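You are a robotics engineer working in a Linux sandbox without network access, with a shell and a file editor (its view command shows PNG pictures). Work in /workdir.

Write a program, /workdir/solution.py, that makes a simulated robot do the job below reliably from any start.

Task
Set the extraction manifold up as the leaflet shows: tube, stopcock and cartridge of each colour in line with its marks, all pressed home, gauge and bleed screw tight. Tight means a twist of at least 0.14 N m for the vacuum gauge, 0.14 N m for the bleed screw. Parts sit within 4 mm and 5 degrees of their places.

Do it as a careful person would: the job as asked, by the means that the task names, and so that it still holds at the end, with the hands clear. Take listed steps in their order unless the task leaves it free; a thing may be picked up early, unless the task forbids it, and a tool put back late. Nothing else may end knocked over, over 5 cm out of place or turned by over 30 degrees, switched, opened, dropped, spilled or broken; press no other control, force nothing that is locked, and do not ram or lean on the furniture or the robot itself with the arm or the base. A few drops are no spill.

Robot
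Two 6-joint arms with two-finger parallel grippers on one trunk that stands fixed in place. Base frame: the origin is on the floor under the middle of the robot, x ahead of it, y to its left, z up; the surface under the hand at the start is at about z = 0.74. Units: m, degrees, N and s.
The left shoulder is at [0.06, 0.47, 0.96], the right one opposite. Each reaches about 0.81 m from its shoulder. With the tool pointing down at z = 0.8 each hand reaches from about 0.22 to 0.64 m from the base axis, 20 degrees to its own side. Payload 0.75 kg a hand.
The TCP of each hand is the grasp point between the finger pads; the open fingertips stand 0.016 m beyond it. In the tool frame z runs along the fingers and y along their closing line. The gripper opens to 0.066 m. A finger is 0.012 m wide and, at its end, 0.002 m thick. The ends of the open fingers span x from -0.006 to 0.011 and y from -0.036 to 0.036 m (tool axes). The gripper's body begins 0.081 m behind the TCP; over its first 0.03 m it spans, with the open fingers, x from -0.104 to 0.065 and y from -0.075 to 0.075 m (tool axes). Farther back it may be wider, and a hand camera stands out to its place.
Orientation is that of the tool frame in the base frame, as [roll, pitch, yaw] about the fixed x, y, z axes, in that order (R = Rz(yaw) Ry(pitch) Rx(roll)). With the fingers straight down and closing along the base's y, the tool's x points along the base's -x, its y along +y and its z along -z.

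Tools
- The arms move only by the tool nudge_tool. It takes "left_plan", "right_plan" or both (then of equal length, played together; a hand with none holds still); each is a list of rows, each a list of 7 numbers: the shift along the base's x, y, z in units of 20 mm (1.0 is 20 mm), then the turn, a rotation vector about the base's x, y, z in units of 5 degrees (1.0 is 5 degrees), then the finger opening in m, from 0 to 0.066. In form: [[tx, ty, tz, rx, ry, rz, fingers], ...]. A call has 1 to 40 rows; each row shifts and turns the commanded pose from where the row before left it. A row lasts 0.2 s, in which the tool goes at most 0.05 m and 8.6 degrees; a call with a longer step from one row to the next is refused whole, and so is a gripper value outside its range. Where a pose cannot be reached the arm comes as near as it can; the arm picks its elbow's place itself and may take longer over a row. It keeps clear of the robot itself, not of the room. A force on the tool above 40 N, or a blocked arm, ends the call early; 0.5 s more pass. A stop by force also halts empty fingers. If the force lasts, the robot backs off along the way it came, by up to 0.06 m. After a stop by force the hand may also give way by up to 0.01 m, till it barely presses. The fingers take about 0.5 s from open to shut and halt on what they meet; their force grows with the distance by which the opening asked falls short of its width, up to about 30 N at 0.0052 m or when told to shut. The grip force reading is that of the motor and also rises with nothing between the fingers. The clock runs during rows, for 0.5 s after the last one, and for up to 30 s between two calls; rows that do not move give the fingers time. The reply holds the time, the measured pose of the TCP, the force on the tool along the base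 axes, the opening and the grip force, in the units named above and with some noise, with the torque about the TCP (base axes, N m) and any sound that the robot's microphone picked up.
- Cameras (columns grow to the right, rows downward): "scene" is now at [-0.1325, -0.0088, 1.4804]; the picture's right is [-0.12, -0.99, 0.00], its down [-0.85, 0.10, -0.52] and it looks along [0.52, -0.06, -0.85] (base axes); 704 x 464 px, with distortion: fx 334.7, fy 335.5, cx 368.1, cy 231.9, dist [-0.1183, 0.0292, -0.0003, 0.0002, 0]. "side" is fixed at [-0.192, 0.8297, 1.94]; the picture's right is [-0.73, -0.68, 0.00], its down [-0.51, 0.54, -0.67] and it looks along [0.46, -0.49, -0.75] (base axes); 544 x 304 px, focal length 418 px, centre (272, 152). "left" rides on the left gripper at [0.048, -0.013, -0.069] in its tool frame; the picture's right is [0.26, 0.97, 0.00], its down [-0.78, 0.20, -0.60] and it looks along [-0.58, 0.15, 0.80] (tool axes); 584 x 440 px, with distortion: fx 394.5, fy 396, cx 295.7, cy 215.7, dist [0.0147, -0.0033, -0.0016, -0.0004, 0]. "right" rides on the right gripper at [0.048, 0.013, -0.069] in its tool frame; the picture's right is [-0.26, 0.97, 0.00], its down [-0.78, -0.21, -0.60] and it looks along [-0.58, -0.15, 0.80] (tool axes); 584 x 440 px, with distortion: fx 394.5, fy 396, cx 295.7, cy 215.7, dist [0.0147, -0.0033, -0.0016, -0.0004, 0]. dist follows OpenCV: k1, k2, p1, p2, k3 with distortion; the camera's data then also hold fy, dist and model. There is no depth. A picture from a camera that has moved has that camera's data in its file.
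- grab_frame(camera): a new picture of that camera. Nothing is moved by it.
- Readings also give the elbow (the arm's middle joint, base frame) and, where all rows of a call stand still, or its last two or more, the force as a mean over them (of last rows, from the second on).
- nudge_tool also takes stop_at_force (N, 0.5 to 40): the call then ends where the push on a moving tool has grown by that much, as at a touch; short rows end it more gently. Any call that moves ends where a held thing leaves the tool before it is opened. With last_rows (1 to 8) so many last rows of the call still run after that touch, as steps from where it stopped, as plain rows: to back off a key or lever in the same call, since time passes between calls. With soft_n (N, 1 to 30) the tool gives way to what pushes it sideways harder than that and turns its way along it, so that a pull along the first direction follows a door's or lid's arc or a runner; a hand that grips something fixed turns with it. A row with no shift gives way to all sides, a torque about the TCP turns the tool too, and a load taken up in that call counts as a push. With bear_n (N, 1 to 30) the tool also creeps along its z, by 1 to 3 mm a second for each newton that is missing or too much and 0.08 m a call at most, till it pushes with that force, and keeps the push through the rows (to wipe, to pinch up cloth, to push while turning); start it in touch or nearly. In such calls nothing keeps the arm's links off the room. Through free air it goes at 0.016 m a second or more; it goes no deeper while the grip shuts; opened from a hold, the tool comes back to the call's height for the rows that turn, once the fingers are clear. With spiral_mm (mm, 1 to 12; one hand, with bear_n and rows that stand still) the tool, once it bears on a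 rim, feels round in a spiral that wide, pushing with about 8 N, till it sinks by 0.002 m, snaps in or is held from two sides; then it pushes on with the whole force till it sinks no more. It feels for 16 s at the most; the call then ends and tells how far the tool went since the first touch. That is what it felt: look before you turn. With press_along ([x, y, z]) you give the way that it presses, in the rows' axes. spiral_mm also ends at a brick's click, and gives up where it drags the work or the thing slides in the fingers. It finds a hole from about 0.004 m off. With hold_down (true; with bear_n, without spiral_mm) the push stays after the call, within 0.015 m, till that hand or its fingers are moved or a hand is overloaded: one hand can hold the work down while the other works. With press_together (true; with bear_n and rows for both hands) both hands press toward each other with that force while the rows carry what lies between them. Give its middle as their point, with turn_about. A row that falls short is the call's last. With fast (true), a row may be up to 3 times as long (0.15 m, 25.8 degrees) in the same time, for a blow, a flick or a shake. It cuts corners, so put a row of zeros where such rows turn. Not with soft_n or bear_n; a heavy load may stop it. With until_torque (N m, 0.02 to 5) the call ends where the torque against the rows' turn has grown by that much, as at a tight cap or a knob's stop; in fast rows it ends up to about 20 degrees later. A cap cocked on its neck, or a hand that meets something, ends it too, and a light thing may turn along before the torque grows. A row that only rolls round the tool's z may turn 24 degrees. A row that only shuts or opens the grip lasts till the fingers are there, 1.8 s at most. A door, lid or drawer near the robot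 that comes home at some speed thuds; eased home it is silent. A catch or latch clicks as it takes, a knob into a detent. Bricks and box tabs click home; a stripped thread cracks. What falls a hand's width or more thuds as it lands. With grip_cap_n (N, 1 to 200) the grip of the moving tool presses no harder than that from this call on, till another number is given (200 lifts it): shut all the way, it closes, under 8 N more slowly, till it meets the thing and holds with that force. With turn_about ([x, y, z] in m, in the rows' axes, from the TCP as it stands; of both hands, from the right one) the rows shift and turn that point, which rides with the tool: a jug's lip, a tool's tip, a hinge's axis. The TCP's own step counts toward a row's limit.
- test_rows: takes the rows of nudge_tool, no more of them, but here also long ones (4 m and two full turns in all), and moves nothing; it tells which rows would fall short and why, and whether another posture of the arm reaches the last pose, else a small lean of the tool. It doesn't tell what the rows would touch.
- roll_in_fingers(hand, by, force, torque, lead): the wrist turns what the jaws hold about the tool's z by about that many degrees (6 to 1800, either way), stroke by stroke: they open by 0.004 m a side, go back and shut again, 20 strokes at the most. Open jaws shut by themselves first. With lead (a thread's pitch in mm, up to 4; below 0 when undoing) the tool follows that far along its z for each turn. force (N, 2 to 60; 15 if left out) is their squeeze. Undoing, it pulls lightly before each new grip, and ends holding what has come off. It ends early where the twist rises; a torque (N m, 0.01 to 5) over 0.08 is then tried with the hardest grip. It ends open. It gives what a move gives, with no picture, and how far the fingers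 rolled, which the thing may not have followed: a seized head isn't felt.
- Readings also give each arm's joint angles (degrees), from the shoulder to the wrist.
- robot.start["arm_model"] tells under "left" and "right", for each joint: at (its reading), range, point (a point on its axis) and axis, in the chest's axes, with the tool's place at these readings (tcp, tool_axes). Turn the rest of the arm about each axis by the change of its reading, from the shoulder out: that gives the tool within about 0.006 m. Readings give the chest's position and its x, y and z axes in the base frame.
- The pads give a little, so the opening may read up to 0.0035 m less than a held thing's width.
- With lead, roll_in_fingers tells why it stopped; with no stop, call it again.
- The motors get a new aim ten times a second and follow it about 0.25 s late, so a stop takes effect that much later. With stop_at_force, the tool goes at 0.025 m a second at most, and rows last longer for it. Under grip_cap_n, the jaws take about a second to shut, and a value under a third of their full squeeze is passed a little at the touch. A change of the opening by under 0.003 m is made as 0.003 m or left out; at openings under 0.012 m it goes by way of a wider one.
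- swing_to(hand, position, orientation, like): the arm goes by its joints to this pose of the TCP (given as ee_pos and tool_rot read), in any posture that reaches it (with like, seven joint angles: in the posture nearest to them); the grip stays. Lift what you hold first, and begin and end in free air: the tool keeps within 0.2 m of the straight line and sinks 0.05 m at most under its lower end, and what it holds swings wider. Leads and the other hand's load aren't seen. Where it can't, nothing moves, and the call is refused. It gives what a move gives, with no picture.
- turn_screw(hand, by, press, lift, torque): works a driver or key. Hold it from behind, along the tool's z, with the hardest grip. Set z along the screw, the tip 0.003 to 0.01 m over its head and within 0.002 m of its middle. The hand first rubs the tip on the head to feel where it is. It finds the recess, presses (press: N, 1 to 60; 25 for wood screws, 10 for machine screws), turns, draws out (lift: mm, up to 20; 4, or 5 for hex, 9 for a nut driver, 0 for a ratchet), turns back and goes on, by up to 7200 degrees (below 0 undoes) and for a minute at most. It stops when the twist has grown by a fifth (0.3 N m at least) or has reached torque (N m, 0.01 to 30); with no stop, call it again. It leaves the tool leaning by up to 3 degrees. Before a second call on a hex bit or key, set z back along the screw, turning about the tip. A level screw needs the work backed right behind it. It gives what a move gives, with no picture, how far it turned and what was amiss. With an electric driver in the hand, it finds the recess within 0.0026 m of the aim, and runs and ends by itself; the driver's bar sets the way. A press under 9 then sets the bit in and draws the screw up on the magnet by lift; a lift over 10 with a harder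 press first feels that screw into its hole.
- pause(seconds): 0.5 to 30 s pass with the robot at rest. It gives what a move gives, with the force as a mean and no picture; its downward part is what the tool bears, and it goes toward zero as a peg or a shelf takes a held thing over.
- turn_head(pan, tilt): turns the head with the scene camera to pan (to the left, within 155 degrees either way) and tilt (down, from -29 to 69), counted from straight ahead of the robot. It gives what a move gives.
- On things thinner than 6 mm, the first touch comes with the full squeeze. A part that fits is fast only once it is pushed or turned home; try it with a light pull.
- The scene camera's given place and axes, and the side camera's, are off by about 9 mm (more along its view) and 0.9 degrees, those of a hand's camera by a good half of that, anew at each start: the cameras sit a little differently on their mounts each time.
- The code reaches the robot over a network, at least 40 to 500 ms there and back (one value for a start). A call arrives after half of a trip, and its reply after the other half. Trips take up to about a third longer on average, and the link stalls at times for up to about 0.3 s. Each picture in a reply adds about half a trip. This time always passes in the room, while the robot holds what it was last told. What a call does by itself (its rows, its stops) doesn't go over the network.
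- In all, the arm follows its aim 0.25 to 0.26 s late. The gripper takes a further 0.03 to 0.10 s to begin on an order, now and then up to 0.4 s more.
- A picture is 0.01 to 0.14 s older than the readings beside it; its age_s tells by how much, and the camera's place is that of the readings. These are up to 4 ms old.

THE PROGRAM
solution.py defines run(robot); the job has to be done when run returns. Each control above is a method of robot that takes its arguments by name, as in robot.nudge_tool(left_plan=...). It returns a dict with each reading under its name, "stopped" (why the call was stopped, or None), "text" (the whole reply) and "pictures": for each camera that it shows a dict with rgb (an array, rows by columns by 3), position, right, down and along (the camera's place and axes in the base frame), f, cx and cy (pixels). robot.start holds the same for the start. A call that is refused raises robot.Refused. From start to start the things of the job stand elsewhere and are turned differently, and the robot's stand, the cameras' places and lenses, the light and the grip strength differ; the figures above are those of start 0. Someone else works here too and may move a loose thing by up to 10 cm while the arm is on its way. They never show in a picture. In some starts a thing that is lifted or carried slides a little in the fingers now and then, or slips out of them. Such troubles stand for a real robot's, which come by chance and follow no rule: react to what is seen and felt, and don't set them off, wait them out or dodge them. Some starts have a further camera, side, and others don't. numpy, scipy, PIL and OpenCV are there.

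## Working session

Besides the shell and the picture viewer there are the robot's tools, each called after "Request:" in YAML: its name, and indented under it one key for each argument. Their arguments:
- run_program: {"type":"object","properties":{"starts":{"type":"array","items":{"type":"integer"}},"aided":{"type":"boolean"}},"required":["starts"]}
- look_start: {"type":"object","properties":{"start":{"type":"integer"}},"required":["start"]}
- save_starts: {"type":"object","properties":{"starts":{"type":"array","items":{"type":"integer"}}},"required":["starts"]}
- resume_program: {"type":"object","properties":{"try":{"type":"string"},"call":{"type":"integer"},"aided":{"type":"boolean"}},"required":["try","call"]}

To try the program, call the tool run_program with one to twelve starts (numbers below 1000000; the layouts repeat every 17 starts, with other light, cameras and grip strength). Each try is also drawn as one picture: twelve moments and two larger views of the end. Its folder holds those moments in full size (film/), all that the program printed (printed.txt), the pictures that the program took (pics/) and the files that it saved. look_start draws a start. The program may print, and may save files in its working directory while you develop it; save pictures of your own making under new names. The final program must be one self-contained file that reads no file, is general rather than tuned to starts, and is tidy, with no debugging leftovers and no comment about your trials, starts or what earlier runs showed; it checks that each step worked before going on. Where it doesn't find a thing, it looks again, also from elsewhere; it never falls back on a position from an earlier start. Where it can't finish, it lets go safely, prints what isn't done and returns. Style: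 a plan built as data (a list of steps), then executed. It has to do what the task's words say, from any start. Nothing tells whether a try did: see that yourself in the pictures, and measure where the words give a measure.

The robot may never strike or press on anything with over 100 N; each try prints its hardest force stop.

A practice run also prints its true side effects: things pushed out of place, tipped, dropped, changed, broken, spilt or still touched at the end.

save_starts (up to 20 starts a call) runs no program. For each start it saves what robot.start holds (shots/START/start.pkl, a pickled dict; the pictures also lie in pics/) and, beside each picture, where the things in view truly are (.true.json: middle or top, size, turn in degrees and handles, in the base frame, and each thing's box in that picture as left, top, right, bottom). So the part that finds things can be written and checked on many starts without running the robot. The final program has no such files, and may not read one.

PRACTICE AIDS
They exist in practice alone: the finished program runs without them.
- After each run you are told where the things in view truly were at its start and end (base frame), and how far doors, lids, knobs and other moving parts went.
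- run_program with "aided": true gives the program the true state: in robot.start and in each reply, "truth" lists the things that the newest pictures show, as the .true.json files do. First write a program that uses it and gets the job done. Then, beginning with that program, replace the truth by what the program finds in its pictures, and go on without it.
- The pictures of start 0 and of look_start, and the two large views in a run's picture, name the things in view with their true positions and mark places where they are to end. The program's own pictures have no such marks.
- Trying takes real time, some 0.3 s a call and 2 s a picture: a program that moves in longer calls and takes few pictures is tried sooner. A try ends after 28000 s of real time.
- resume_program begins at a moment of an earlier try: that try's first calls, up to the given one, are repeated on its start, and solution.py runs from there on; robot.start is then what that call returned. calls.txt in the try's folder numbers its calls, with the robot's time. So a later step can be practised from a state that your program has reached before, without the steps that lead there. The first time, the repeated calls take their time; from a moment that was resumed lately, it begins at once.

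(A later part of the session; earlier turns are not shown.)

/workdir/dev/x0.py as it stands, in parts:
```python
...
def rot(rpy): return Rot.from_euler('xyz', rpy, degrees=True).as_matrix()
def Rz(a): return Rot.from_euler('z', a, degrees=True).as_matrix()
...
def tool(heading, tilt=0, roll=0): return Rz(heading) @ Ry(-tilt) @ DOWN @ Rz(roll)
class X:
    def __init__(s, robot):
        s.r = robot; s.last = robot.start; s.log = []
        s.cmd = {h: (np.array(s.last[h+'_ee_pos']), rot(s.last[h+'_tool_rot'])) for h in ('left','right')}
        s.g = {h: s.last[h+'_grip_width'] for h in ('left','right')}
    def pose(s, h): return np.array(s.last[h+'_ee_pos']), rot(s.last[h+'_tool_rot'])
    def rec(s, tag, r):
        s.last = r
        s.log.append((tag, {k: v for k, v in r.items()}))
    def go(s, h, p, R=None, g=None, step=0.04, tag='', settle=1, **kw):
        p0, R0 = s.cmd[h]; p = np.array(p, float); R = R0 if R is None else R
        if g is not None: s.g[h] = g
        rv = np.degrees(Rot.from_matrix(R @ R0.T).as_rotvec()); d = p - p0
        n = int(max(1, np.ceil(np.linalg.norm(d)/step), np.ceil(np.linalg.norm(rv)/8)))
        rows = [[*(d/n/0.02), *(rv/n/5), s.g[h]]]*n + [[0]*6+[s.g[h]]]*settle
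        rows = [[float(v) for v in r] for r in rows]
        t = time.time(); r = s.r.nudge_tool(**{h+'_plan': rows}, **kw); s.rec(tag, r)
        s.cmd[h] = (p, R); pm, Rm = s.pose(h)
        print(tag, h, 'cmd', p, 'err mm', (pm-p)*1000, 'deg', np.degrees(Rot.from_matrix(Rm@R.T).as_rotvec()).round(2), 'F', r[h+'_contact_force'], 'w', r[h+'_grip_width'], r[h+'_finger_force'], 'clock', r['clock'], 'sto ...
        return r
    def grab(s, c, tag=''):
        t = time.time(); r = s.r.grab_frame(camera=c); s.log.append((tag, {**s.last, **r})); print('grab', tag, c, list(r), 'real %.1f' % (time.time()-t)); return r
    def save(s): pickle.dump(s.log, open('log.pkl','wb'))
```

View /tmp/a.png

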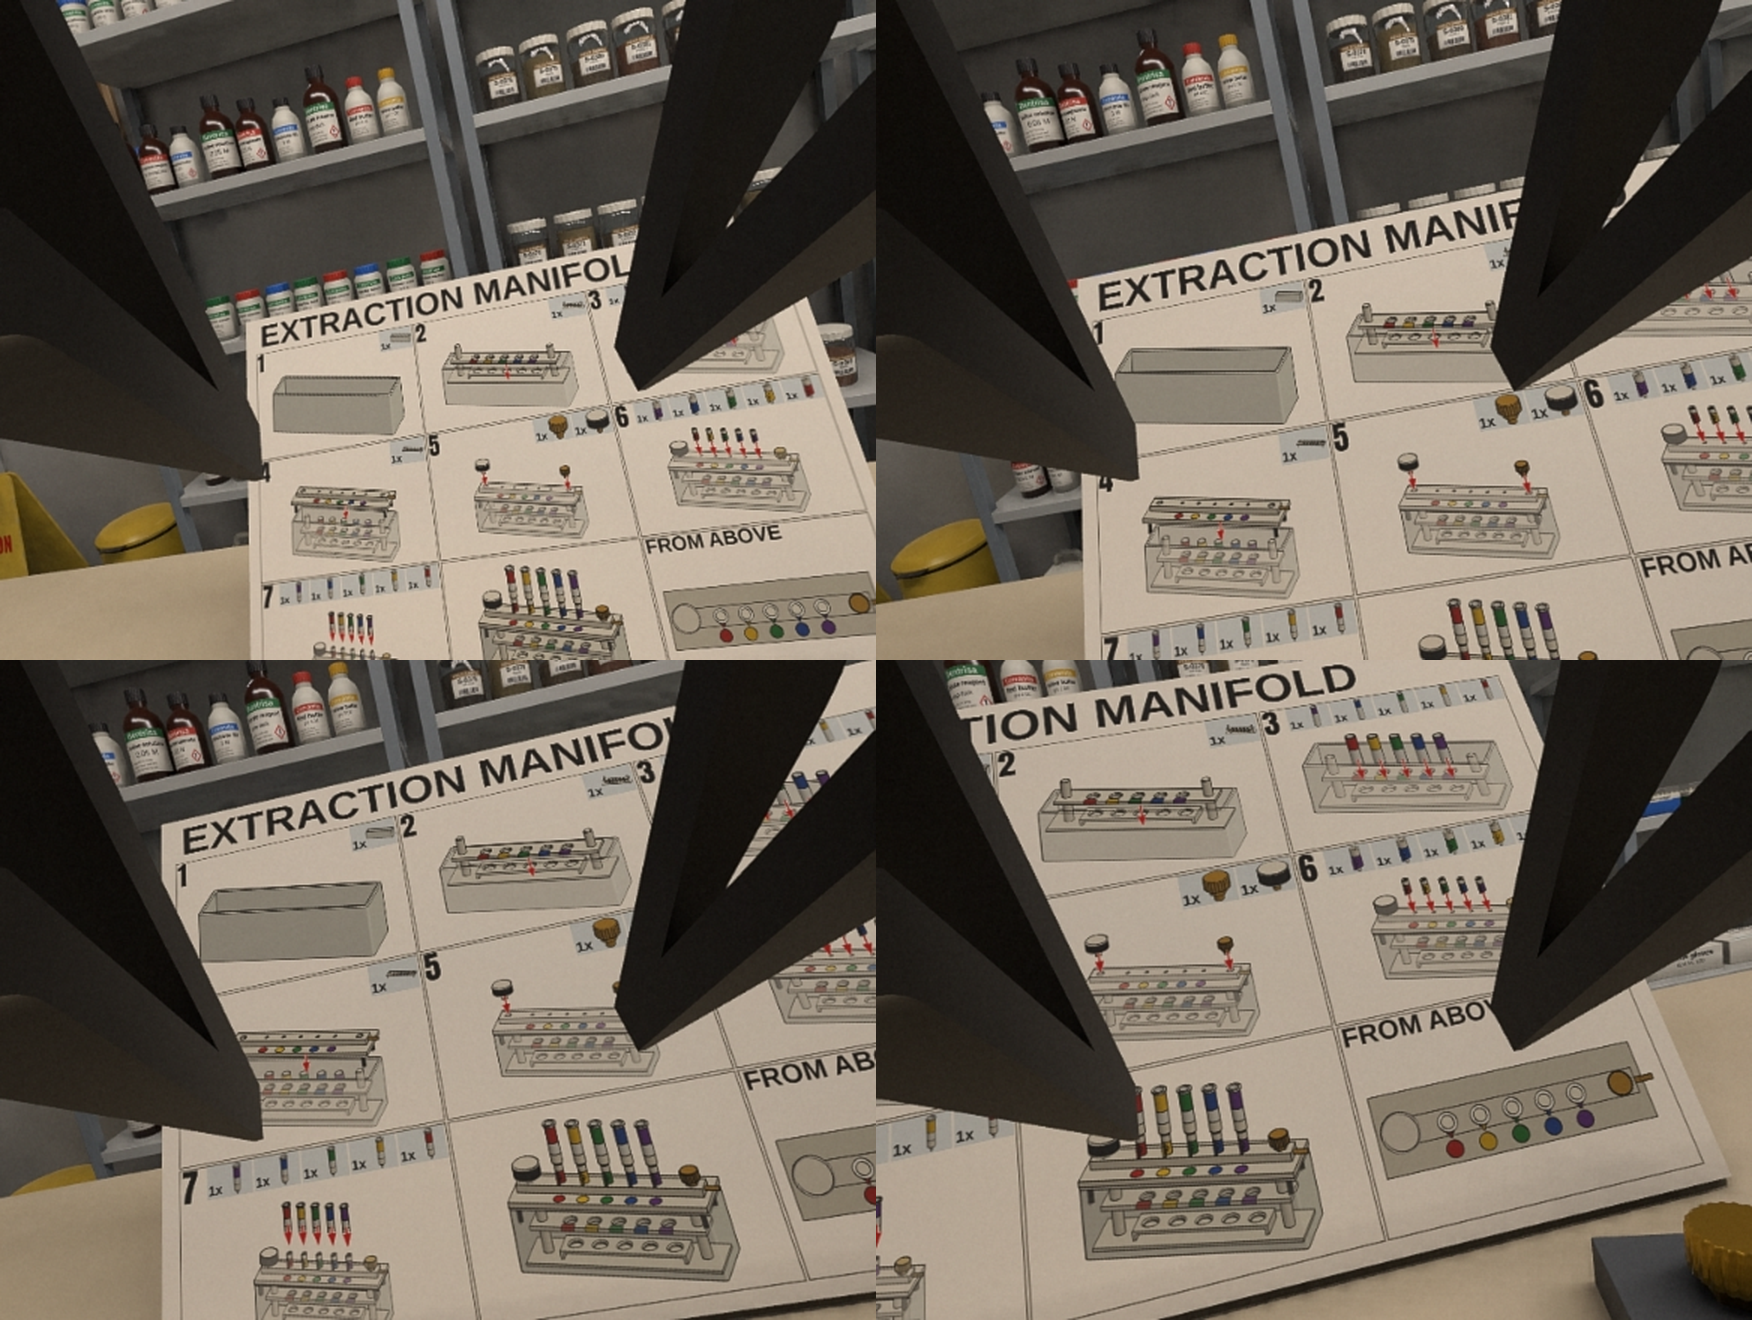

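```bash
cd /workdir/dev && cat >> x0.py <<'EOF'
class Kin:
    def __init__(s, start, h):
        m = start['arm_model'][h]; idx = [0,1,3,4,5,6]; s.idx = idx
        c = np.array(start['chest position']); A = np.array(start['chest axes']).T
        s.q0 = np.radians(np.array(m['at'])[idx]); s.lim = np.radians(np.array(m['range'])[idx])
        s.pt = np.array(m['point'])[idx] @ A.T + c; s.ax = np.array(m['axis'])[idx] @ A.T; s.ax /= np.linalg.norm(s.ax,axis=1)[:,None]
        s.p0 = A @ np.array(m['tcp']) + c; s.R0 = Rot.from_matrix(A @ np.array(m['tool_axes']).T).as_matrix()
    def fk(s, q, jac=False):
        R = np.eye(3); t = np.zeros(3); ax = []; pt = []
        for i in range(6):
            ax.append(R @ s.ax[i]); pt.append(R @ s.pt[i] + t)
            Q = cv2.Rodrigues(s.ax[i]*(q[i]-s.q0[i]))[0]
            t = t + R @ (s.pt[i] - Q @ s.pt[i]); R = R @ Q
        p = R @ s.p0 + t
        if not jac: return p, R @ s.R0
        ax = np.array(ax); J = np.vstack([np.cross(ax, p - np.array(pt)).T, ax.T])
        return p, R @ s.R0, J
    def ik(s, p, R, q):
        q = np.array(q, float)
        for _ in range(60):
            pp, RR, J = s.fk(q, True)
            e = np.r_[p-pp, cv2.Rodrigues(R @ RR.T)[0].ravel()]
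            if np.abs(e).max() < 1e-6: break
            d = np.linalg.solve(J.T@J + 1e-5*np.eye(6), J.T@e); q += d*min(1, 0.3/np.abs(d).max())
        return q
    def read(s, r, h):
        return s.ik(np.array(r[h+'_ee_pos']), rot(r[h+'_tool_rot']), np.radians(np.array(r[h+'_joint angles'])[s.idx]))
EOF
cat > e2.py <<'EOF'
def run(robot):
    x = X(robot); h='right'; K = Kin(robot.start, h); out=[]
    for name,(p,R) in {'A':([0.40,-0.22,0.95],tool(30,0)), 'B':([0.55,-0.12,0.95],tool(30,25))}.items():
        r = robot.swing_to(hand=h, position=p, orientation=[float(v) for v in Rot.from_matrix(R).as_euler('xyz',degrees=True)]); x.rec('swing', r); print(r['text'][:200])
        x.cmd[h]=(np.array(p),R)
        q0 = K.ik(np.array(p), R, K.read(r,h))
        def step(q, tag, settle=1):
            pp,RR = K.fk(q); r = x.go(h, pp, RR, settle=settle)
            qm = K.read(r,h); J = K.fk(qm,True)[2]; tau = J.T @ np.r_[r[h+'_contact_force'], r[h+'_torque']]
            print('Q', name, tag, 'cmd', np.degrees(q-q0).round(2), 'meas', np.degrees(qm-q0).round(2), 'tau', tau.round(2)); out.append((name,q,qm,tau))
        step(q0,'0'); step(q0,'0',5)
        for a in list(np.arange(0.5,4.1,0.5))+list(np.arange(3.5,-4.1,-0.5))+list(np.arange(-3.5,0.1,0.5)):
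            step(q0+np.radians(a)*np.array([1,1,1,1,1,1]), '%.1f'%a)
        step(q0,'0',10)
    pickle.dump(out, open('out.pkl','wb'))
EOF
cat x0.py e2.py > ../solution.py
```

```text
(no output)
```

Request:
run_program:
  starts: [0]

```text
start 0: the program ran to its end; ended at 84 s after 72 calls; force stops 0; side effects: none; picture: runs/004_start0/film.png
truly, at the start (base frame, m): manifold tank middle [0.427, -0.066, 0.787], turned -105.0 degrees; tube carrier middle [0.434, 0.249, 0.782], turned -80.0 degrees; manifold lid middle [0.406, -0.397, 0.765], turned -91.0 degrees; red collection tube middle [0.573, 0.169, 0.781], turned -76.0 degrees; yellow collection tube middle [0.547, 0.277, 0.781], turned -76.0 degrees; green collection tube middle [0.582, 0.133, 0.781], turned -76.0 degrees; blue collection tube middle [0.556, 0.241, 0.781], turned -76.0 degrees; purple collection tube middle [0.565, 0.205, 0.781], turned -76.0 degrees; red stopcock middle [0.56, -0.278, 0.766], turned -90.0 degrees; red cartridge middle [0.666, 0.257, 0.781], turned -86.0 degrees; yellow stopcock middle [0.561, -0.315, 0.766], turned -90.0 degrees; yellow cartridge middle [0.673, 0.146, 0.781], turned -86.0 degrees; green stopcock middle [0.56, -0.204, 0.766], turned -90.0 degrees; green cartridge middle [0.668, 0.22, 0.781], turned -86.0 degrees; blue stopcock middle [0.561, -0.352, 0.766], turned -90.0 degrees; blue cartridge middle [0.664, 0.293, 0.781], turned -86.0 degrees
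truly, at the end (base frame, m): manifold tank middle [0.427, -0.066, 0.787], turned -105.0 degrees; tube carrier middle [0.434, 0.249, 0.782], turned -80.0 degrees; manifold lid middle [0.406, -0.397, 0.765], turned -91.0 degrees; red collection tube middle [0.573, 0.169, 0.781], turned -76.0 degrees; yellow collection tube middle [0.547, 0.277, 0.781], turned -76.0 degrees; green collection tube middle [0.582, 0.133, 0.781], turned -76.0 degrees; blue collection tube middle [0.556, 0.241, 0.781], turned -76.0 degrees; purple collection tube middle [0.565, 0.205, 0.781], turned -76.0 degrees; red stopcock middle [0.56, -0.278, 0.766], turned -90.0 degrees; red cartridge middle [0.666, 0.257, 0.781], turned -86.0 degrees; yellow stopcock middle [0.561, -0.315, 0.766], turned -90.0 degrees; yellow cartridge middle [0.673, 0.146, 0.781], turned -86.0 degrees; green stopcock middle [0.56, -0.204, 0.766], turned -90.0 degrees; green cartridge middle [0.668, 0.22, 0.781], turned -86.0 degrees; blue stopcock middle [0.561, -0.352, 0.766], turned -90.0 degrees; blue cartridge middle [0.664, 0.293, 0.781], turned -86.0 degrees
.5705] deg [-1.38  1.75  0.15] F [8.2, 4.8, 0.7] w 0.066 0.2 clock 73.8 stopped None [] real 0.5
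Q B -3.5 cmd [-3.5 -3.5 -3.5 -3.5 -3.5 -3.5] meas [-3.7  -1.27 -3.62 -3.46 -3.43 -3.94] tau [-0.05 -0.32 -2.22 -0.16 -1.87 -0.04]
 right cmd [ 0.5876 -0.1427  1.0086] err mm [  1.568   -0.6149 -19.8969] deg [-0.93  1.5   0.01] F [5.6, 2.7, 0.8] w 0.066 0.1 clock 74.9 stopped None [] real 0.5
Q B -3.0 cmd [-3. -3. -3. -3. -3. -3.] meas [-3.17 -1.29 -2.77 -2.84 -3.21 -3.2 ] tau [-0.34 -0.56 -1.72 -0.19 -1.36 -0.05]
 right cmd [ 0.5818 -0.1385  0.9985] err mm [  1.2701  -1.7157 -16.0332] deg [-0.97  1.15  0.03] F [2.5, 1.3, 0.5] w 0.066 0.0 clock 76.0 stopped None [] real 0.5
Q B -2.5 cmd [-2.5 -2.5 -2.5 -2.5 -2.5 -2.5] meas [-2.69 -1.18 -2.2  -2.54 -2.65 -2.74] tau [-0.09 -0.45 -0.95 -0.14 -0.73 -0.06]
 right cmd [ 0.5758 -0.1344  0.9886] err mm [ 0.9688 -0.652  -7.8833] deg [-0.39  0.69 -0.09] F [2.4, 2.0, 1.9] w 0.066 0.1 clock 77.0 stopped None [] real 0.7
Q B -2.0 cmd [-2. -2. -2. -2. -2. -2.] meas [-2.13 -1.19 -2.15 -1.89 -1.88 -2.07] tau [ 0.26 -1.3  -1.56  0.07 -0.93  0.02]
 right cmd [ 0.5696 -0.1306  0.9788] err mm [ 0.6576 -1.1211 -2.8512] deg [-0.42  0.32 -0.02] F [0.0, -0.4, 2.0] w 0.066 0.0 clock 78.1 stopped None [] real 0.5
Q B -1.5 cmd [-1.5 -1.5 -1.5 -1.5 -1.5 -1.5] meas [-1.59 -1.11 -1.78 -1.61 -1.12 -1.6 ] tau [-0.2  -1.47 -0.98 -0.14 -0.39 -0.01]
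 right cmd [ 0.5633 -0.1269  0.969 ] err mm [ 0.5302 -1.2204 -4.1408] deg [-0.44  0.17  0.  ] F [-0.1, -2.0, 2.7] w 0.066 0.0 clock 79.2 stopped None [] real 0.5
Q B -1.0 cmd [-1. -1. -1. -1. -1. -1.] meas [-1.05 -0.68 -0.86 -1.25 -1.06 -1.03] tau [-0.93 -1.72 -0.87 -0.35 -0.09 -0.05]
 right cmd [ 0.5567 -0.1234  0.9595] err mm [ 0.7799 -2.0474 -4.1558] deg [-0.47  0.12 -0.08] F [1.7, 0.6, 3.9] w 0.066 0.1 clock 80.3 stopped None [] real 0.5
Q B -0.5 cmd [-0.5 -0.5 -0.5 -0.5 -0.5 -0.5] meas [-0.61 -0.25 -0.24 -0.83 -0.64 -0.48] tau [-0.26 -2.38 -1.88 -0.23 -0.66 -0.07]
 right cmd [ 0.55 -0.12  0.95] err mm [ 0.8001 -0.9999 -3.8   ] deg [-0.18  0.13 -0.04] F [0.9, 0.4, 2.1] w 0.066 0.0 clock 81.4 stopped None [] real 0.5
Q B 0.0 cmd [0. 0. 0. 0. 0. 0.] meas [-0.11  0.29  0.18 -0.05 -0.26 -0.05] tau [-0.06 -1.43 -1.17 -0.11 -0.51 -0.06]
 right cmd [ 0.55 -0.12  0.95] err mm [ 0.3001 -0.7999 -5.2   ] deg [-0.36  0.26  0.02] F [-0.7, -0.5, 1.3] w 0.066 0.0 clock 84.3 stopped None [] real 1.5
Q B 0 cmd [0. 0. 0. 0. 0. 0.] meas [-0.05  0.41  0.17 -0.12 -0.17 -0.04] tau [ 0.05 -0.94 -0.47 -0.09 -0.12 -0.07]
```

```bash
cd /workdir/runs/004_start0; python3 -c "
import pickle,numpy as np
try:
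    import matplotlib; matplotlib.use('Agg'); import matplotlib.pyplot as plt
except Exception as e: print(e); raise SystemExit
o=pickle.load(open('out.pkl','rb'))
f,a=plt.subplots(4,6,figsize=(18,10))
for i,n in enumerate('AB'):
    d=[x for x in o if x[0]==n]; q=np.degrees([x[1] for x in d]); m=np.degrees([x[2] for x in d]); t=np.array([x[3] for x in d])
    for j in range(6):
        a[2*i,j].plot(q[:,j]-q[0,j],m[:,j]-q[0,j],'.-'); a[2*i,j].grid()
        a[2*i+1,j].plot(q[:,j]-m[:,j],t[:,j],'.'); a[2*i+1,j].grid()
plt.tight_layout(); plt.savefig('/tmp/a.png',dpi=80)
"; grep '^Q' printed.txt | cut -c1-200 | awk '{ $4=""; print }' | sed 's/\[[^]]*\] meas//' | head -36
```

```text
No module named 'matplotlib'
Q A 0   [ 0.06 0.22 -0.03 0.15 0.19 0.11] tau [-0.01 -1.21 -0.78 -0.01 0.17 -0.02]
Q A 0   [ 0.08 0.28 -0.03 0.06 0.25 0.17] tau [ 0.05 -1.1 -0.44 0.02 0.35 -0.02]
Q A 0.5   [0.41 0.76 0.41 0.29 0.31 0.32] tau [-0.45 -1.24 -1.52 -0.3 -0.63 -0.04]
Q A 1.0   [0.82 1.21 0.91 0.9 0.8 0.57] tau [-0.08 -1.02 -1.37 -0.14 -0.68 -0.04]
Q A 1.5   [1.38 1.68 1.58 1.36 1. 1.39] tau [-0.13 -1.01 -0.77 -0.12 -0.22 -0.01]
Q A 2.0   [2.03 2.43 1.8 1.79 1.79 1.92] tau [-0.14 -1.37 -1.2 -0.05 -0.35 -0.04]
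Q A 2.5   [2.4 2.79 2.53 2.54 2.09 2.5 ] tau [-0.11 -0.96 -1.08 -0.14 -0.49 -0.07]
Q A 3.0   [2.91 3.28 3.01 2.9 2.78 2.9 ] tau [-0.03 -0.77 -0.68 -0.1 -0.1 -0.02]
Q A 3.5   [3.28 3.44 3.91 3.38 2.85 3.12] tau [-0.3 -1.24 -1.21 -0.17 -0.37 -0.03]
Q A 4.0   [3.97 4.2 4.04 3.85 3.69 4.17] tau [ 0.01 -1.63 -1.47 -0.02 -0.33 -0.04]
Q A 3.5   [3.68 4.22 4.09 3.66 3.67 3.34] tau [0.18 0.58 1.63 0.12 0.99 0.03]
Q A 3.0   [3.13 4.22 3.81 3.19 3.12 2.9 ] tau [0.01 1.3 1.46 0.05 0.55 0.05]
Q A 2.5   [2.74 4.17 3.5 2.45 2.58 2.79] tau [-0.13 1.58 1.36 -0.04 0.36 0.01]
Q A 2.0   [2.25 4.12 2.73 1.97 2.28 2.45] tau [ 0. 1.76 0.85 0.07 -0.12 0.04]
Q A 1.5   [1.66 3.71 2.33 1.6 1.62 1.68] tau [0.06 1.8 1.25 0.07 0.12 0.02]
Q A 1.0   [1.12 3.02 1.56 0.95 1.25 1.33] tau [ 0.22 1.06 -0.51 0.18 -0.69 0.04]
Q A 0.5   [0.61 2.79 1.06 0.71 0.8 0.6 ] tau [-0. 1.46 0.34 0.06 -0.31 0.02]
Q A 0.0   [ 0.19 1.8 0.79 -0.02 -0.17 0.29] tau [ 0.06 0.71 -1.63 0.09 -1.32 0.01]
Q A -0.5   [-0.44 1.51 0.55 -0.24 -0.32 -0.67] tau [0.16 2.15 1.39 0.18 0.08 0.04]
Q A -1.0   [-0.84 1.12 -0.19 -1.02 -0.64 -0.84] tau [0.2 1.96 1.08 0.17 0.01 0.04]
Q A -1.5   [-1.43 0.79 -0.91 -1.35 -0.88 -1.33] tau [0.39 2.01 1.25 0.3 0.09 0.04]
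Q A -2.0   [-2. 0.09 -1.08 -1.87 -1.9 -2.31] tau [ 0.43 1.53 0.69 0.18 -0.02 -0.02]
Q A -2.5   [-2.49 -0.44 -1.5 -2.35 -2.34 -2.64] tau [0.26 2.1 1.43 0.24 0.21 0.06]
Q A -3.0   [-2.91 -0.82 -2.26 -2.92 -2.68 -2.86] tau [0.11 1.91 1.31 0.15 0.23 0.04]
Q A -3.5   [-3.44 -1.39 -2.72 -3.34 -3.16 -3.33] tau [0.04 2.42 1.71 0.16 0.26 0.05]
Q A -4.0   [-3.95 -1.81 -3.13 -3.78 -3.87 -4.14] tau [-0.07 1.92 1.21 0.07 0.18 0.03]
Q A -3.5   [-3.65 -1.88 -3.19 -3.56 -3.61 -3.54] tau [ 0.3 0.17 -0.44 0.12 -0.6 -0.02]
Q A -3.0   [-3.13 -1.95 -2.88 -3.29 -3.23 -3.14] tau [ 0.34 -0.71 -1.66 0.03 -0.98 -0.05]
Q A -2.5   [-2.67 -1.84 -2.65 -2.69 -2.57 -2.71] tau [-0.05 -0.87 -0.65 -0.14 -0.25 -0.06]
Q A -2.0   [-2.21 -1.88 -1.87 -2.16 -2.23 -2.43] tau [ 0.11 -0.98 -0.54 -0.07 -0.1 -0.03]
Q A -1.5   [-1.69 -1.24 -1.52 -1.72 -1.72 -1.56] tau [-0.3 -1.4 -1.42 -0.25 -0.54 -0.03]
Q A -1.0   [-1.17 -0.74 -1.02 -1.11 -1.26 -1.14] tau [-0.06 -1.62 -1.59 -0.12 -0.55 -0.05]
Q A -0.5   [-0.68 -0.34 -0.63 -0.57 -0.59 -0.82] tau [-0.29 -1.34 -1.32 -0.27 -0.51 -0.06]
Q A 0.0   [-0.28 0.16 0.04 -0.01 -0.3 -0.08] tau [-0.5 -1.24 -1.36 -0.33 -0.56 -0.03]
Q A 0   [-0.21 0.24 0.14 0.01 -0.29 -0.02] tau [-0.12 -0.99 -0.38 -0.09 0.09 -0.02]
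Q B 0   [-0.14 0.61 0.28 0.18 0.8 -0.18] tau [-0.47 0.76 3.41 -0.04 2.67 0. ]
```

```bash
cd /workdir/dev && python3 - <<'EOF'
s=open('x0.py').read()
s=s.replace("class X:","LOG=open('log.txt','w')\ndef print(*a): LOG.write(' '.join(str(v) for v in a)+'\\n'); LOG.flush()\nclass X:")
s=s.replace("    def save(s):","""    def to(s, h, p, R=None, g=None, n=1, **kw):
        p = np.array(p, float); s.go(h, p, R, g, **kw)
        for _ in range(n):
            e = p - s.pose(h)[0]
            if np.abs(e).max() < 0.002: break
            s.go(h, s.cmd[h][0] + e, None, None)
    def save(s):""")
open('x0.py','w').write(s)
EOF
cat > e3.py <<'EOF'
def run(robot):
    x = X(robot); R_='right'; L='left'
    def v(h,p,R,tag,**k):
        x.to(h,p,R,tag=tag,**k); x.grab(h,tag)
    v(R_,[0.35,-0.40,0.95],tool(0,-15),'lid_top')
    v(R_,[0.38,-0.33,0.85],tool(0,-10),'lid_top_a')
    v(R_,[0.38,-0.47,0.85],tool(0,-10),'lid_top_b')
    x.to(R_,[0.30,-0.47,0.85],tool(0,20))
    v(R_,[0.31,-0.47,0.785],tool(0,40),'lid_side_b')
    v(R_,[0.31,-0.33,0.785],tool(0,40),'lid_side_a')
    x.to(R_,[0.31,-0.33,0.88],tool(0,10))
    x.to(R_,[0.50,-0.28,0.88],tool(0,0))
    v(R_,[0.53,-0.28,0.82],tool(0,0),'cock')
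    v(R_,[0.545,-0.28,0.81],tool(0,15),'cock2')
    x.to(R_,[0.56,-0.28,0.86],tool(0,0))
    v(R_,[0.60,-0.30,0.83],tool(0,10),'gauge')
    x.to(R_,[0.50,-0.28,0.92],tool(0,0))
    v(R_,[0.37,-0.12,0.95],tool(40,-5),'tank')
    v(R_,[0.38,-0.17,0.88],tool(40,-5),'tank2')
    x.to(R_,[0.35,-0.35,1.0],tool(0,0))
    v(L,[0.37,0.25,0.98],tool(0,-15),'car_top')
    v(L,[0.42,0.19,0.88],tool(0,-10),'car_a')
    x.to(L,[0.31,0.22,0.88],tool(0,20))
    v(L,[0.33,0.18,0.80],tool(0,35),'car_side_a')
    v(L,[0.31,0.31,0.80],tool(0,35),'car_side_b')
    x.to(L,[0.31,0.31,0.92],tool(0,10))
    x.to(L,[0.50,0.22,0.92],tool(0,10))
    v(L,[0.53,0.21,0.865],tool(0,5),'tube')
    v(L,[0.62,0.24,0.87],tool(0,15),'cart')
    x.to(L,[0.5,0.3,0.95],tool(0,0))
    r=robot.turn_head(pan=0,tilt=50); x.rec('head',r); x.grab('scene','scene')
    x.save()
EOF
cat x0.py e3.py > ../solution.py
cat > mont.py <<'EOF'
import sys,pickle,glob
from PIL import Image,ImageDraw
run=sorted(glob.glob('/workdir/runs/%s*'%sys.argv[1]))[-1]; sc=float(sys.argv[2]); cols=int(sys.argv[3]); sel=sys.argv[4:]
log=pickle.load(open(run+'/log.pkl','rb')); ims=[]
for tag,r in log:
    for c,p in r.get('pictures',{}).items():
        if sel and tag not in sel: continue
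        im=Image.fromarray(p['rgb']); im=im.rotate(180) if c in('left','right') else im
        im=im.resize((int(im.width*sc),int(im.height*sc)),Image.LANCZOS); ImageDraw.Draw(im).text((4,4),tag,fill='yellow'); ims.append(im)
w=max(i.width for i in ims);h=max(i.height for i in ims)
M=Image.new('RGB',(w*cols,h*((len(ims)+cols-1)//cols)))
for i,im in enumerate(ims): M.paste(im,((i%cols)*w,(i//cols)*h))
M.save('/tmp/a.png'); print(len(ims),M.size)
EOF
```

```text
(no output)
```

Request:
run_program:
  starts: [0]
  aided: true

```text
start 0: the program ran to its end; ended at 82 s after 70 calls; force stops 0; side effects: none; picture: runs/005_start0/film.png
truly, at the start (base frame, m): manifold tank middle [0.427, -0.066, 0.787], turned -105.0 degrees; tube carrier middle [0.434, 0.249, 0.782], turned -80.0 degrees; manifold lid middle [0.406, -0.397, 0.765], turned -91.0 degrees; red collection tube middle [0.573, 0.169, 0.781], turned -76.0 degrees; yellow collection tube middle [0.547, 0.277, 0.781], turned -76.0 degrees; green collection tube middle [0.582, 0.133, 0.781], turned -76.0 degrees; blue collection tube middle [0.556, 0.241, 0.781], turned -76.0 degrees; purple collection tube middle [0.565, 0.205, 0.781], turned -76.0 degrees; red stopcock middle [0.56, -0.278, 0.766], turned -90.0 degrees; red cartridge middle [0.666, 0.257, 0.781], turned -86.0 degrees; yellow stopcock middle [0.561, -0.315, 0.766], turned -90.0 degrees; yellow cartridge middle [0.673, 0.146, 0.781], turned -86.0 degrees; green stopcock middle [0.56, -0.204, 0.766], turned -90.0 degrees; green cartridge middle [0.668, 0.22, 0.781], turned -86.0 degrees; blue stopcock middle [0.561, -0.352, 0.766], turned -90.0 degrees; blue cartridge middle [0.664, 0.293, 0.781], turned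 -86.0 degrees
truly, at the end (base frame, m): manifold tank middle [0.427, -0.066, 0.787], turned -105.0 degrees; tube carrier middle [0.434, 0.249, 0.782], turned -80.0 degrees; manifold lid middle [0.406, -0.397, 0.765], turned -91.0 degrees; red collection tube middle [0.573, 0.169, 0.781], turned -76.0 degrees; yellow collection tube middle [0.547, 0.277, 0.781], turned -76.0 degrees; green collection tube middle [0.582, 0.133, 0.781], turned -76.0 degrees; blue collection tube middle [0.556, 0.241, 0.781], turned -76.0 degrees; purple collection tube middle [0.565, 0.205, 0.781], turned -76.0 degrees; red stopcock middle [0.56, -0.278, 0.766], turned -90.0 degrees; red cartridge middle [0.666, 0.257, 0.781], turned -86.0 degrees; yellow stopcock middle [0.561, -0.315, 0.766], turned -90.0 degrees; yellow cartridge middle [0.673, 0.146, 0.781], turned -86.0 degrees; green stopcock middle [0.56, -0.204, 0.766], turned -90.0 degrees; green cartridge middle [0.668, 0.22, 0.781], turned -86.0 degrees; blue stopcock middle [0.561, -0.352, 0.766], turned -90.0 degrees; blue cartridge middle [0.664, 0.293, 0.781], turned -86.0 degrees
```

```bash
cd /workdir/dev && python3 mont.py 005 1 3 lid_top lid_top_a lid_top_b lid_side_a lid_side_b cock cock2 gauge tank2
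```

```text
9 (1752, 1320)
```

View /tmp/a.png

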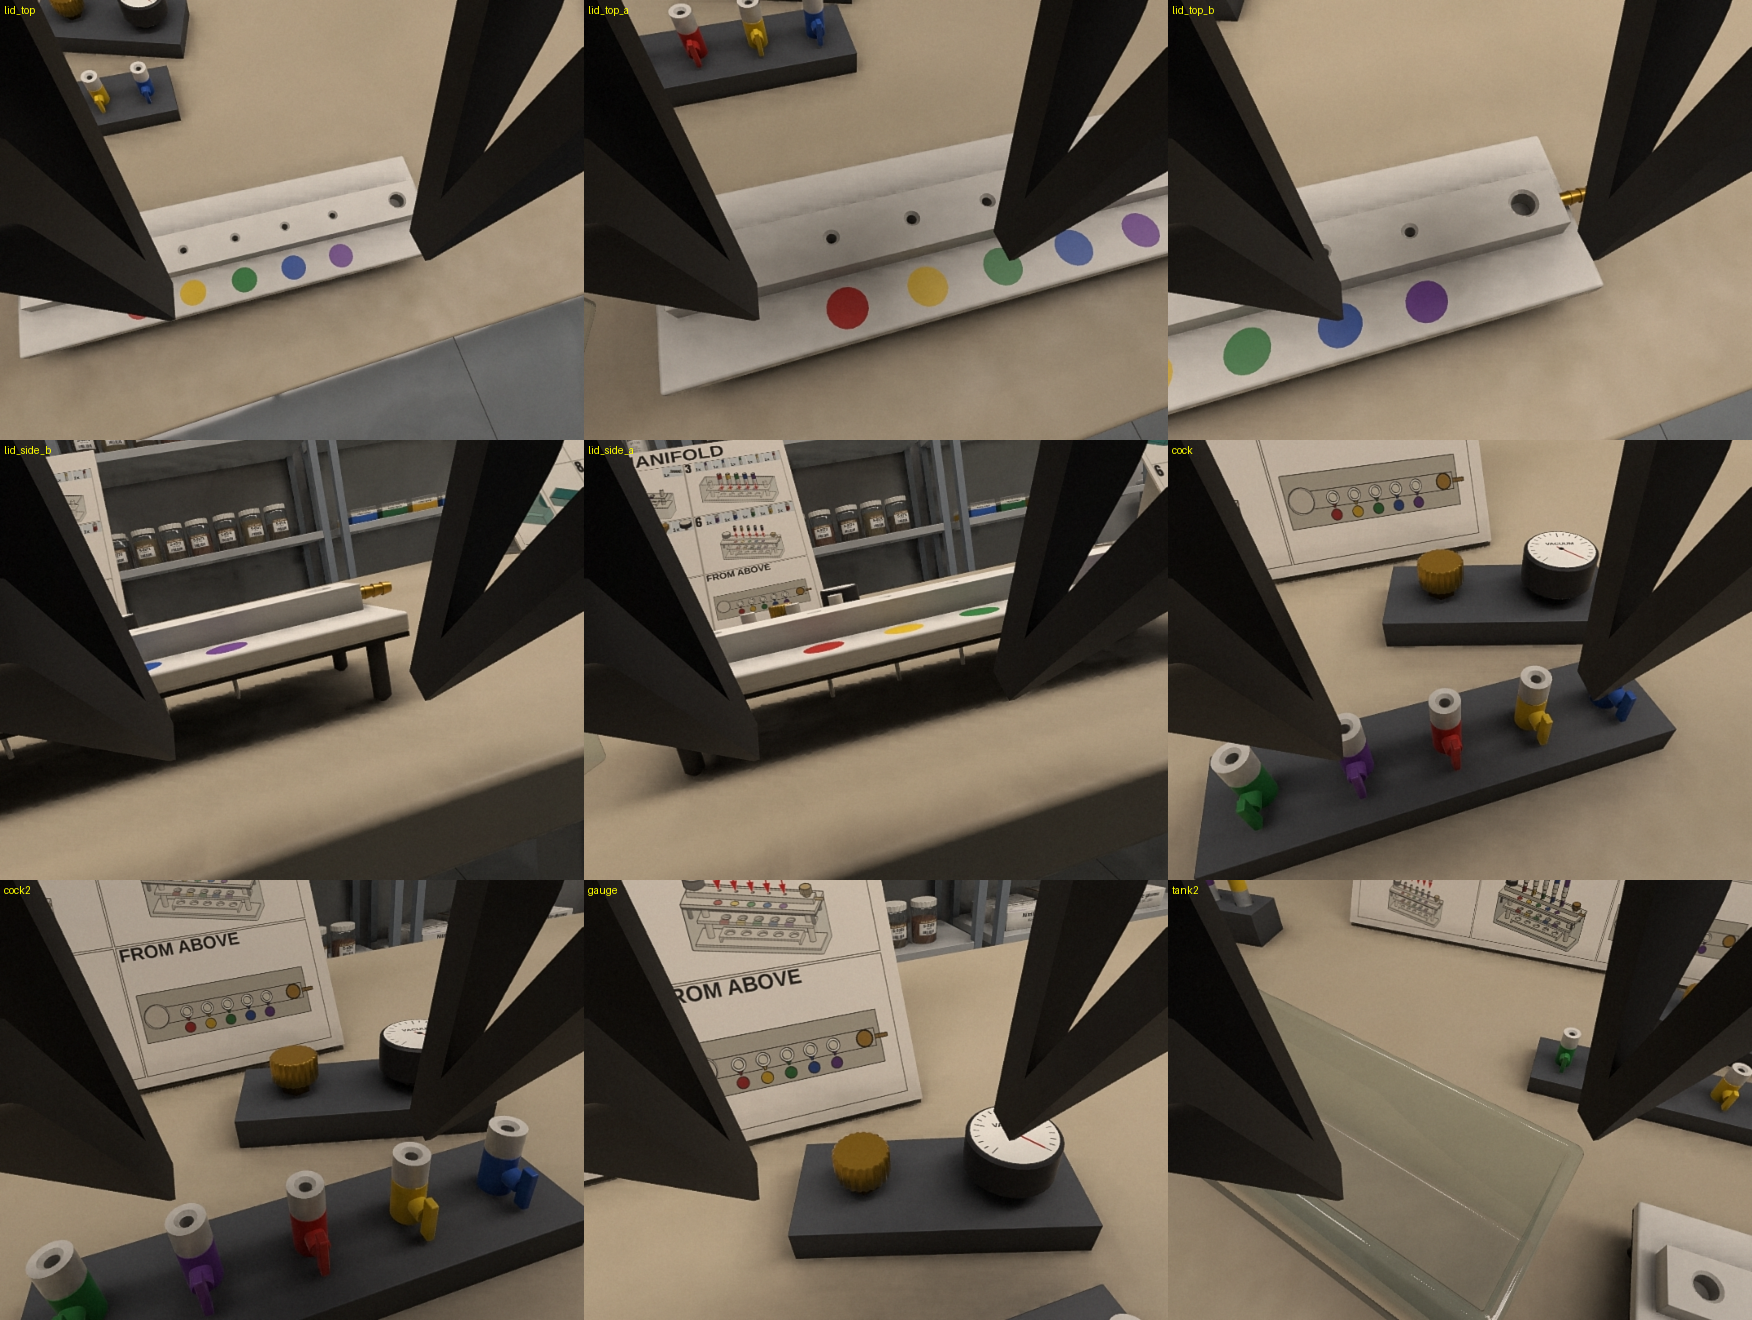

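```bash
cd /workdir/dev && python3 mont.py 005 1 3 tank car_top car_a car_side_a car_side_b tube cart scene; python3 - <<'EOF'
import pickle
log=pickle.load(open('/workdir/runs/005_start0/log.pkl','rb'))
names=set()
for t,r in log:
    for th in r.get('truth',[]) if isinstance(r.get('truth'),list) else []:
        if th['name'] not in names and ('collection' not in th['name']): names.add(th['name']); print(t,th) if 'stopcock' not in th['name'] and 'cartridge' not in th['name'] or 'purple' in th['name'] else 0
print(type(log[3][1]['truth']))
EOF
```

```text
8 (2112, 1392)
lid_top {'name': 'manifold tank', 'centre': [0.427, -0.066, 0.787], 'size': [0.28, 0.078, 0.095], 'yaw': -105.0, 'tilt': 0, 'foot_top_z': [0.74, 0.835]}
lid_top {'name': 'tube carrier', 'centre': [0.434, 0.249, 0.782], 'size': [0.265, 0.063, 0.084], 'yaw': -80.0, 'tilt': 0, 'foot_top_z': [0.74, 0.824]}
lid_top {'name': 'manifold lid', 'centre': [0.406, -0.397, 0.765], 'size': [0.292, 0.078, 0.05], 'yaw': -91.0, 'tilt': 0, 'foot_top_z': [0.74, 0.79]}
<class 'list'>
```

View /tmp/a.png

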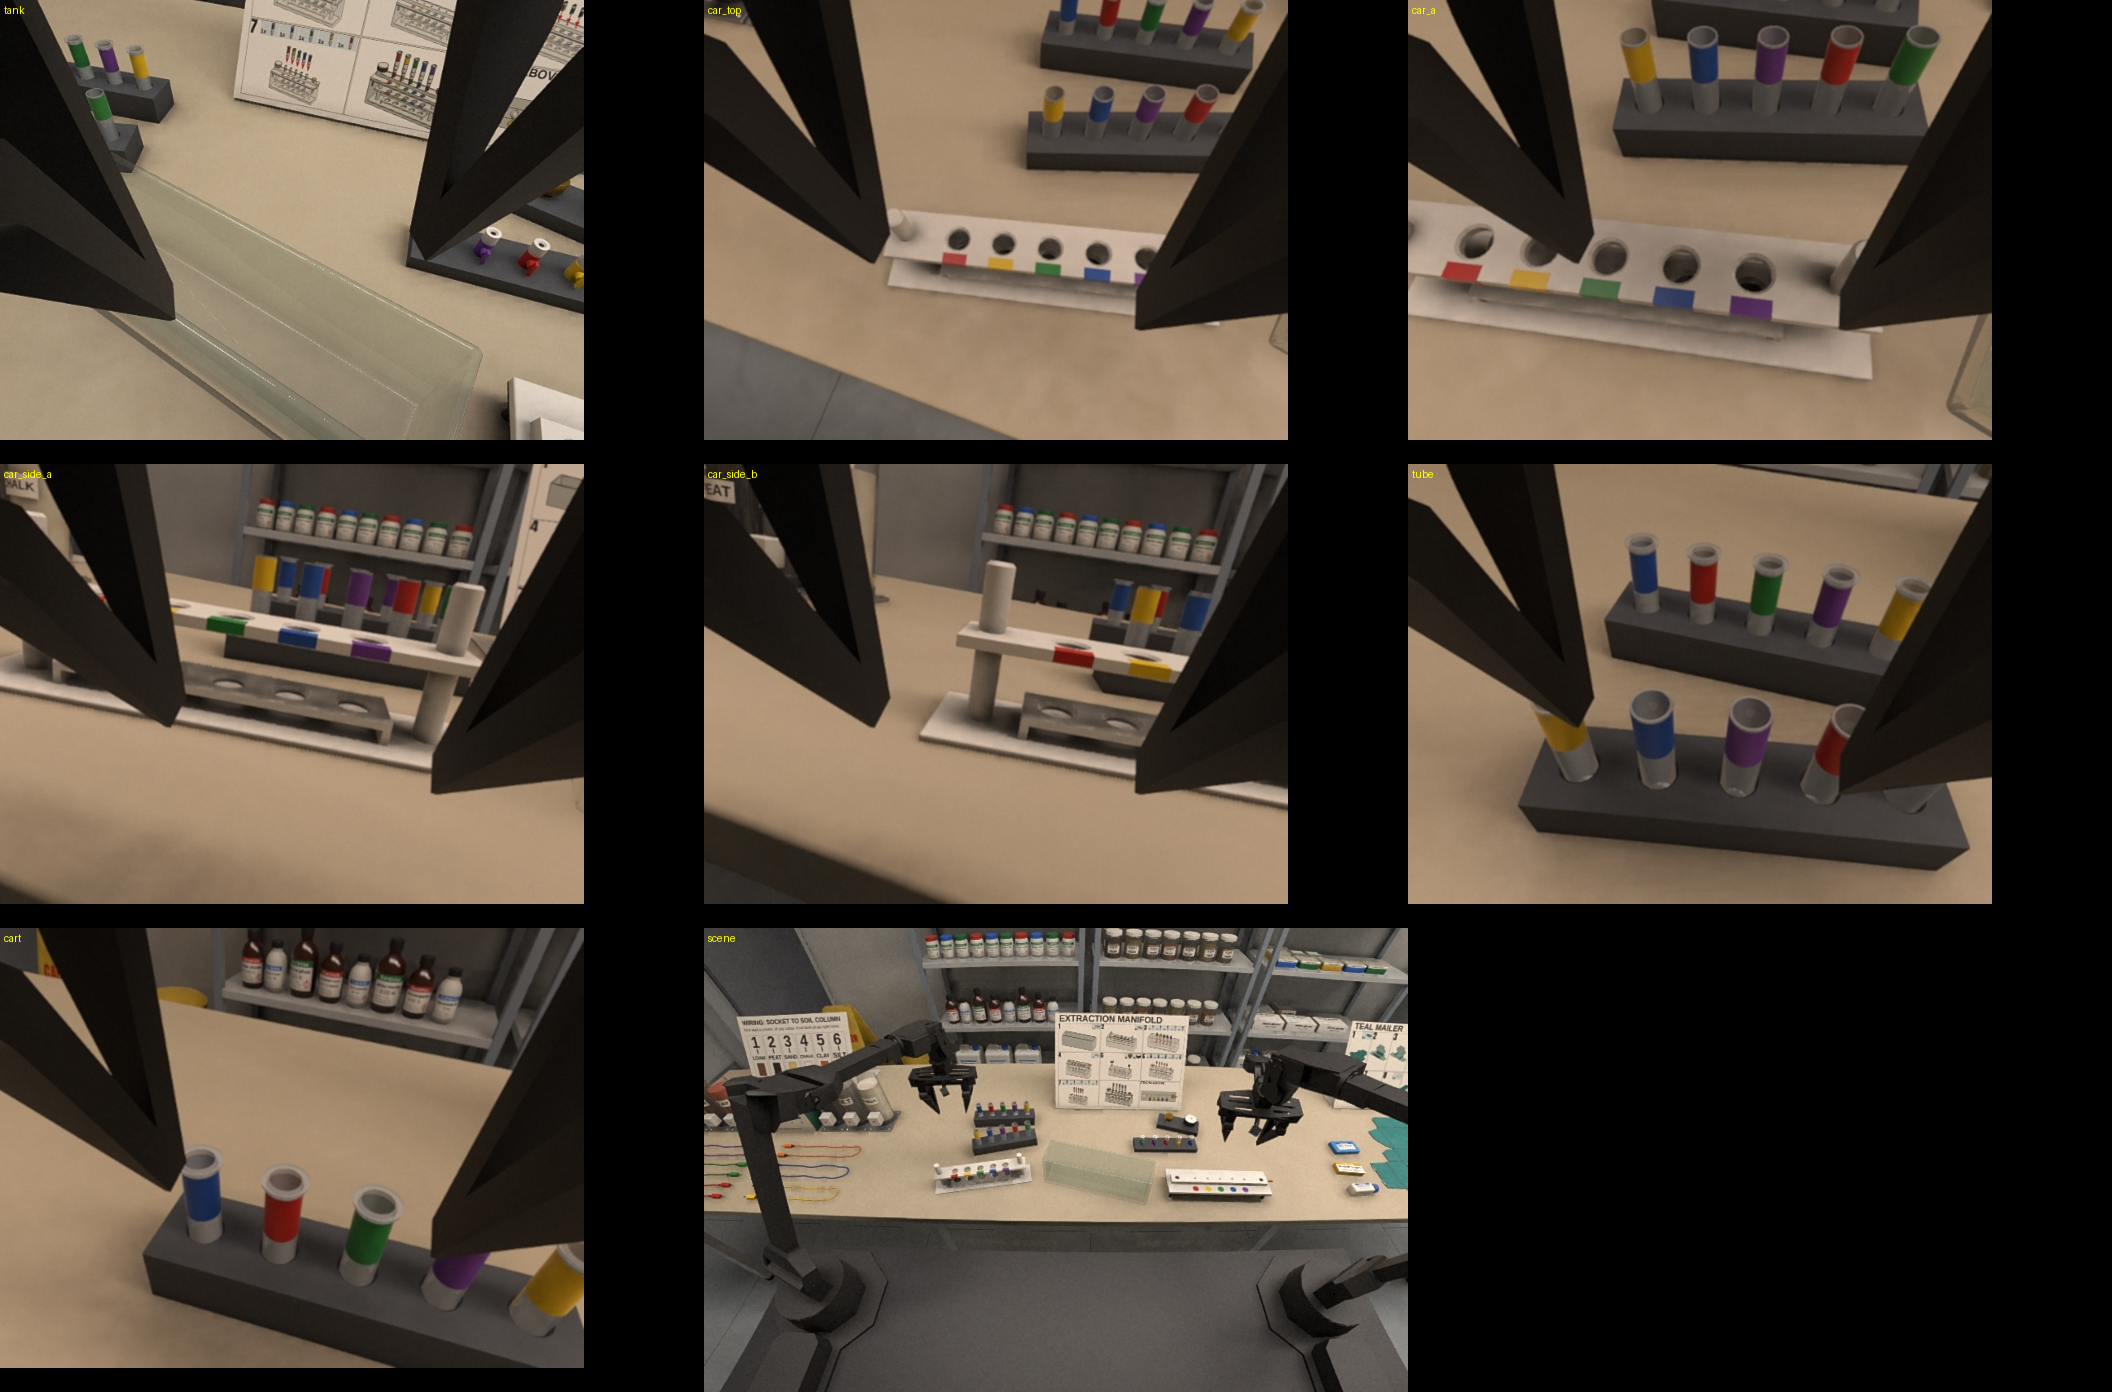

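```bash
cd /workdir/dev && cat > e4.py <<'EOF'
def run(robot):
    x = X(robot); h='right'
    def tank():
        r=x.grab('scene'); t=[t for t in r['truth'] if t['name']=='manifold tank'][0]; print(t)
    c=np.array([0.427,-0.066,0]); u=Rz(-105)@[1,0,0]; n=Rz(-15)@[1,0,0]
    g=c-n*0.036
    R=tool(75,0)
    x.to(h,g+[0,0,0.95],R,tag='above'); x.to(h,g+[0,0,0.87],R,n=3); x.grab(h,'above')
    x.to(h,g+[0,0,0.825],R,n=2); x.grab(h,'down')
    print(robot.pause(seconds=1)['right_contact_force'])
    x.go(h,x.cmd[h][0],g=0,settle=5); x.grab(h,'shut'); tank()
    for i in range(4):
        x.go(h,x.cmd[h][0]+[0,0,0.01],settle=4); tank()
    x.grab(h,'up')
    x.go(h,x.cmd[h][0]+[-0.04,0.09,0],tool(115,0),step=0.01,settle=4); tank()
    for i in range(4):
        x.go(h,x.cmd[h][0]-[0,0,0.01],settle=4); tank()
    x.go(h,x.cmd[h][0],g=0.04,settle=5); x.grab(h,'open'); tank()
    x.go(h,x.cmd[h][0]+[0,0,0.1],step=0.01);tank()
    x.save()
EOF
cat x0.py e4.py > ../solution.py
```

```text
(no output)
```

Request:
run_program:
  starts: [0]
  aided: true

```text
start 0: the program ran to its end; ended at 39 s after 35 calls; force stops 0; side effects: none; picture: runs/006_start0/film.png
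truly, at the start (base frame, m): manifold tank middle [0.427, -0.066, 0.787], turned -105.0 degrees; tube carrier middle [0.434, 0.249, 0.782], turned -80.0 degrees; manifold lid middle [0.406, -0.397, 0.765], turned -91.0 degrees; red collection tube middle [0.573, 0.169, 0.781], turned -76.0 degrees; yellow collection tube middle [0.547, 0.277, 0.781], turned -76.0 degrees; green collection tube middle [0.582, 0.133, 0.781], turned -76.0 degrees; blue collection tube middle [0.556, 0.241, 0.781], turned -76.0 degrees; purple collection tube middle [0.565, 0.205, 0.781], turned -76.0 degrees; red stopcock middle [0.56, -0.278, 0.766], turned -90.0 degrees; red cartridge middle [0.666, 0.257, 0.781], turned -86.0 degrees; yellow stopcock middle [0.561, -0.315, 0.766], turned -90.0 degrees; yellow cartridge middle [0.673, 0.146, 0.781], turned -86.0 degrees; green stopcock middle [0.56, -0.204, 0.766], turned -90.0 degrees; green cartridge middle [0.668, 0.22, 0.781], turned -86.0 degrees; blue stopcock middle [0.561, -0.352, 0.766], turned -90.0 degrees; blue cartridge middle [0.664, 0.293, 0.781], turned -86.0 degrees
truly, at the end (base frame, m): manifold tank middle [0.379, 0.042, 0.787], turned -69.0 degrees; tube carrier middle [0.434, 0.249, 0.782], turned -80.0 degrees; manifold lid middle [0.406, -0.397, 0.765], turned -91.0 degrees; red collection tube middle [0.573, 0.169, 0.781], turned -76.0 degrees; yellow collection tube middle [0.547, 0.277, 0.781], turned -76.0 degrees; green collection tube middle [0.582, 0.133, 0.781], turned -76.0 degrees; blue collection tube middle [0.556, 0.241, 0.781], turned -76.0 degrees; purple collection tube middle [0.565, 0.205, 0.781], turned -76.0 degrees; red cartridge middle [0.666, 0.257, 0.781], turned -86.0 degrees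; yellow cartridge middle [0.673, 0.146, 0.781], turned -86.0 degrees; green cartridge middle [0.668, 0.22, 0.781], turned -86.0 degrees; blue stopcock middle [0.561, -0.352, 0.766], turned -90.0 degrees; blue cartridge middle [0.664, 0.293, 0.781], turned -86.0 degrees; purple cartridge middle [0.671, 0.183, 0.781], turned -86.0 degrees; vacuum gauge middle [0.644, -0.366, 0.767], turned -107.0 degrees; bleed screw middle [0.664, -0.303, 0.764], turned -107.0 degrees
```

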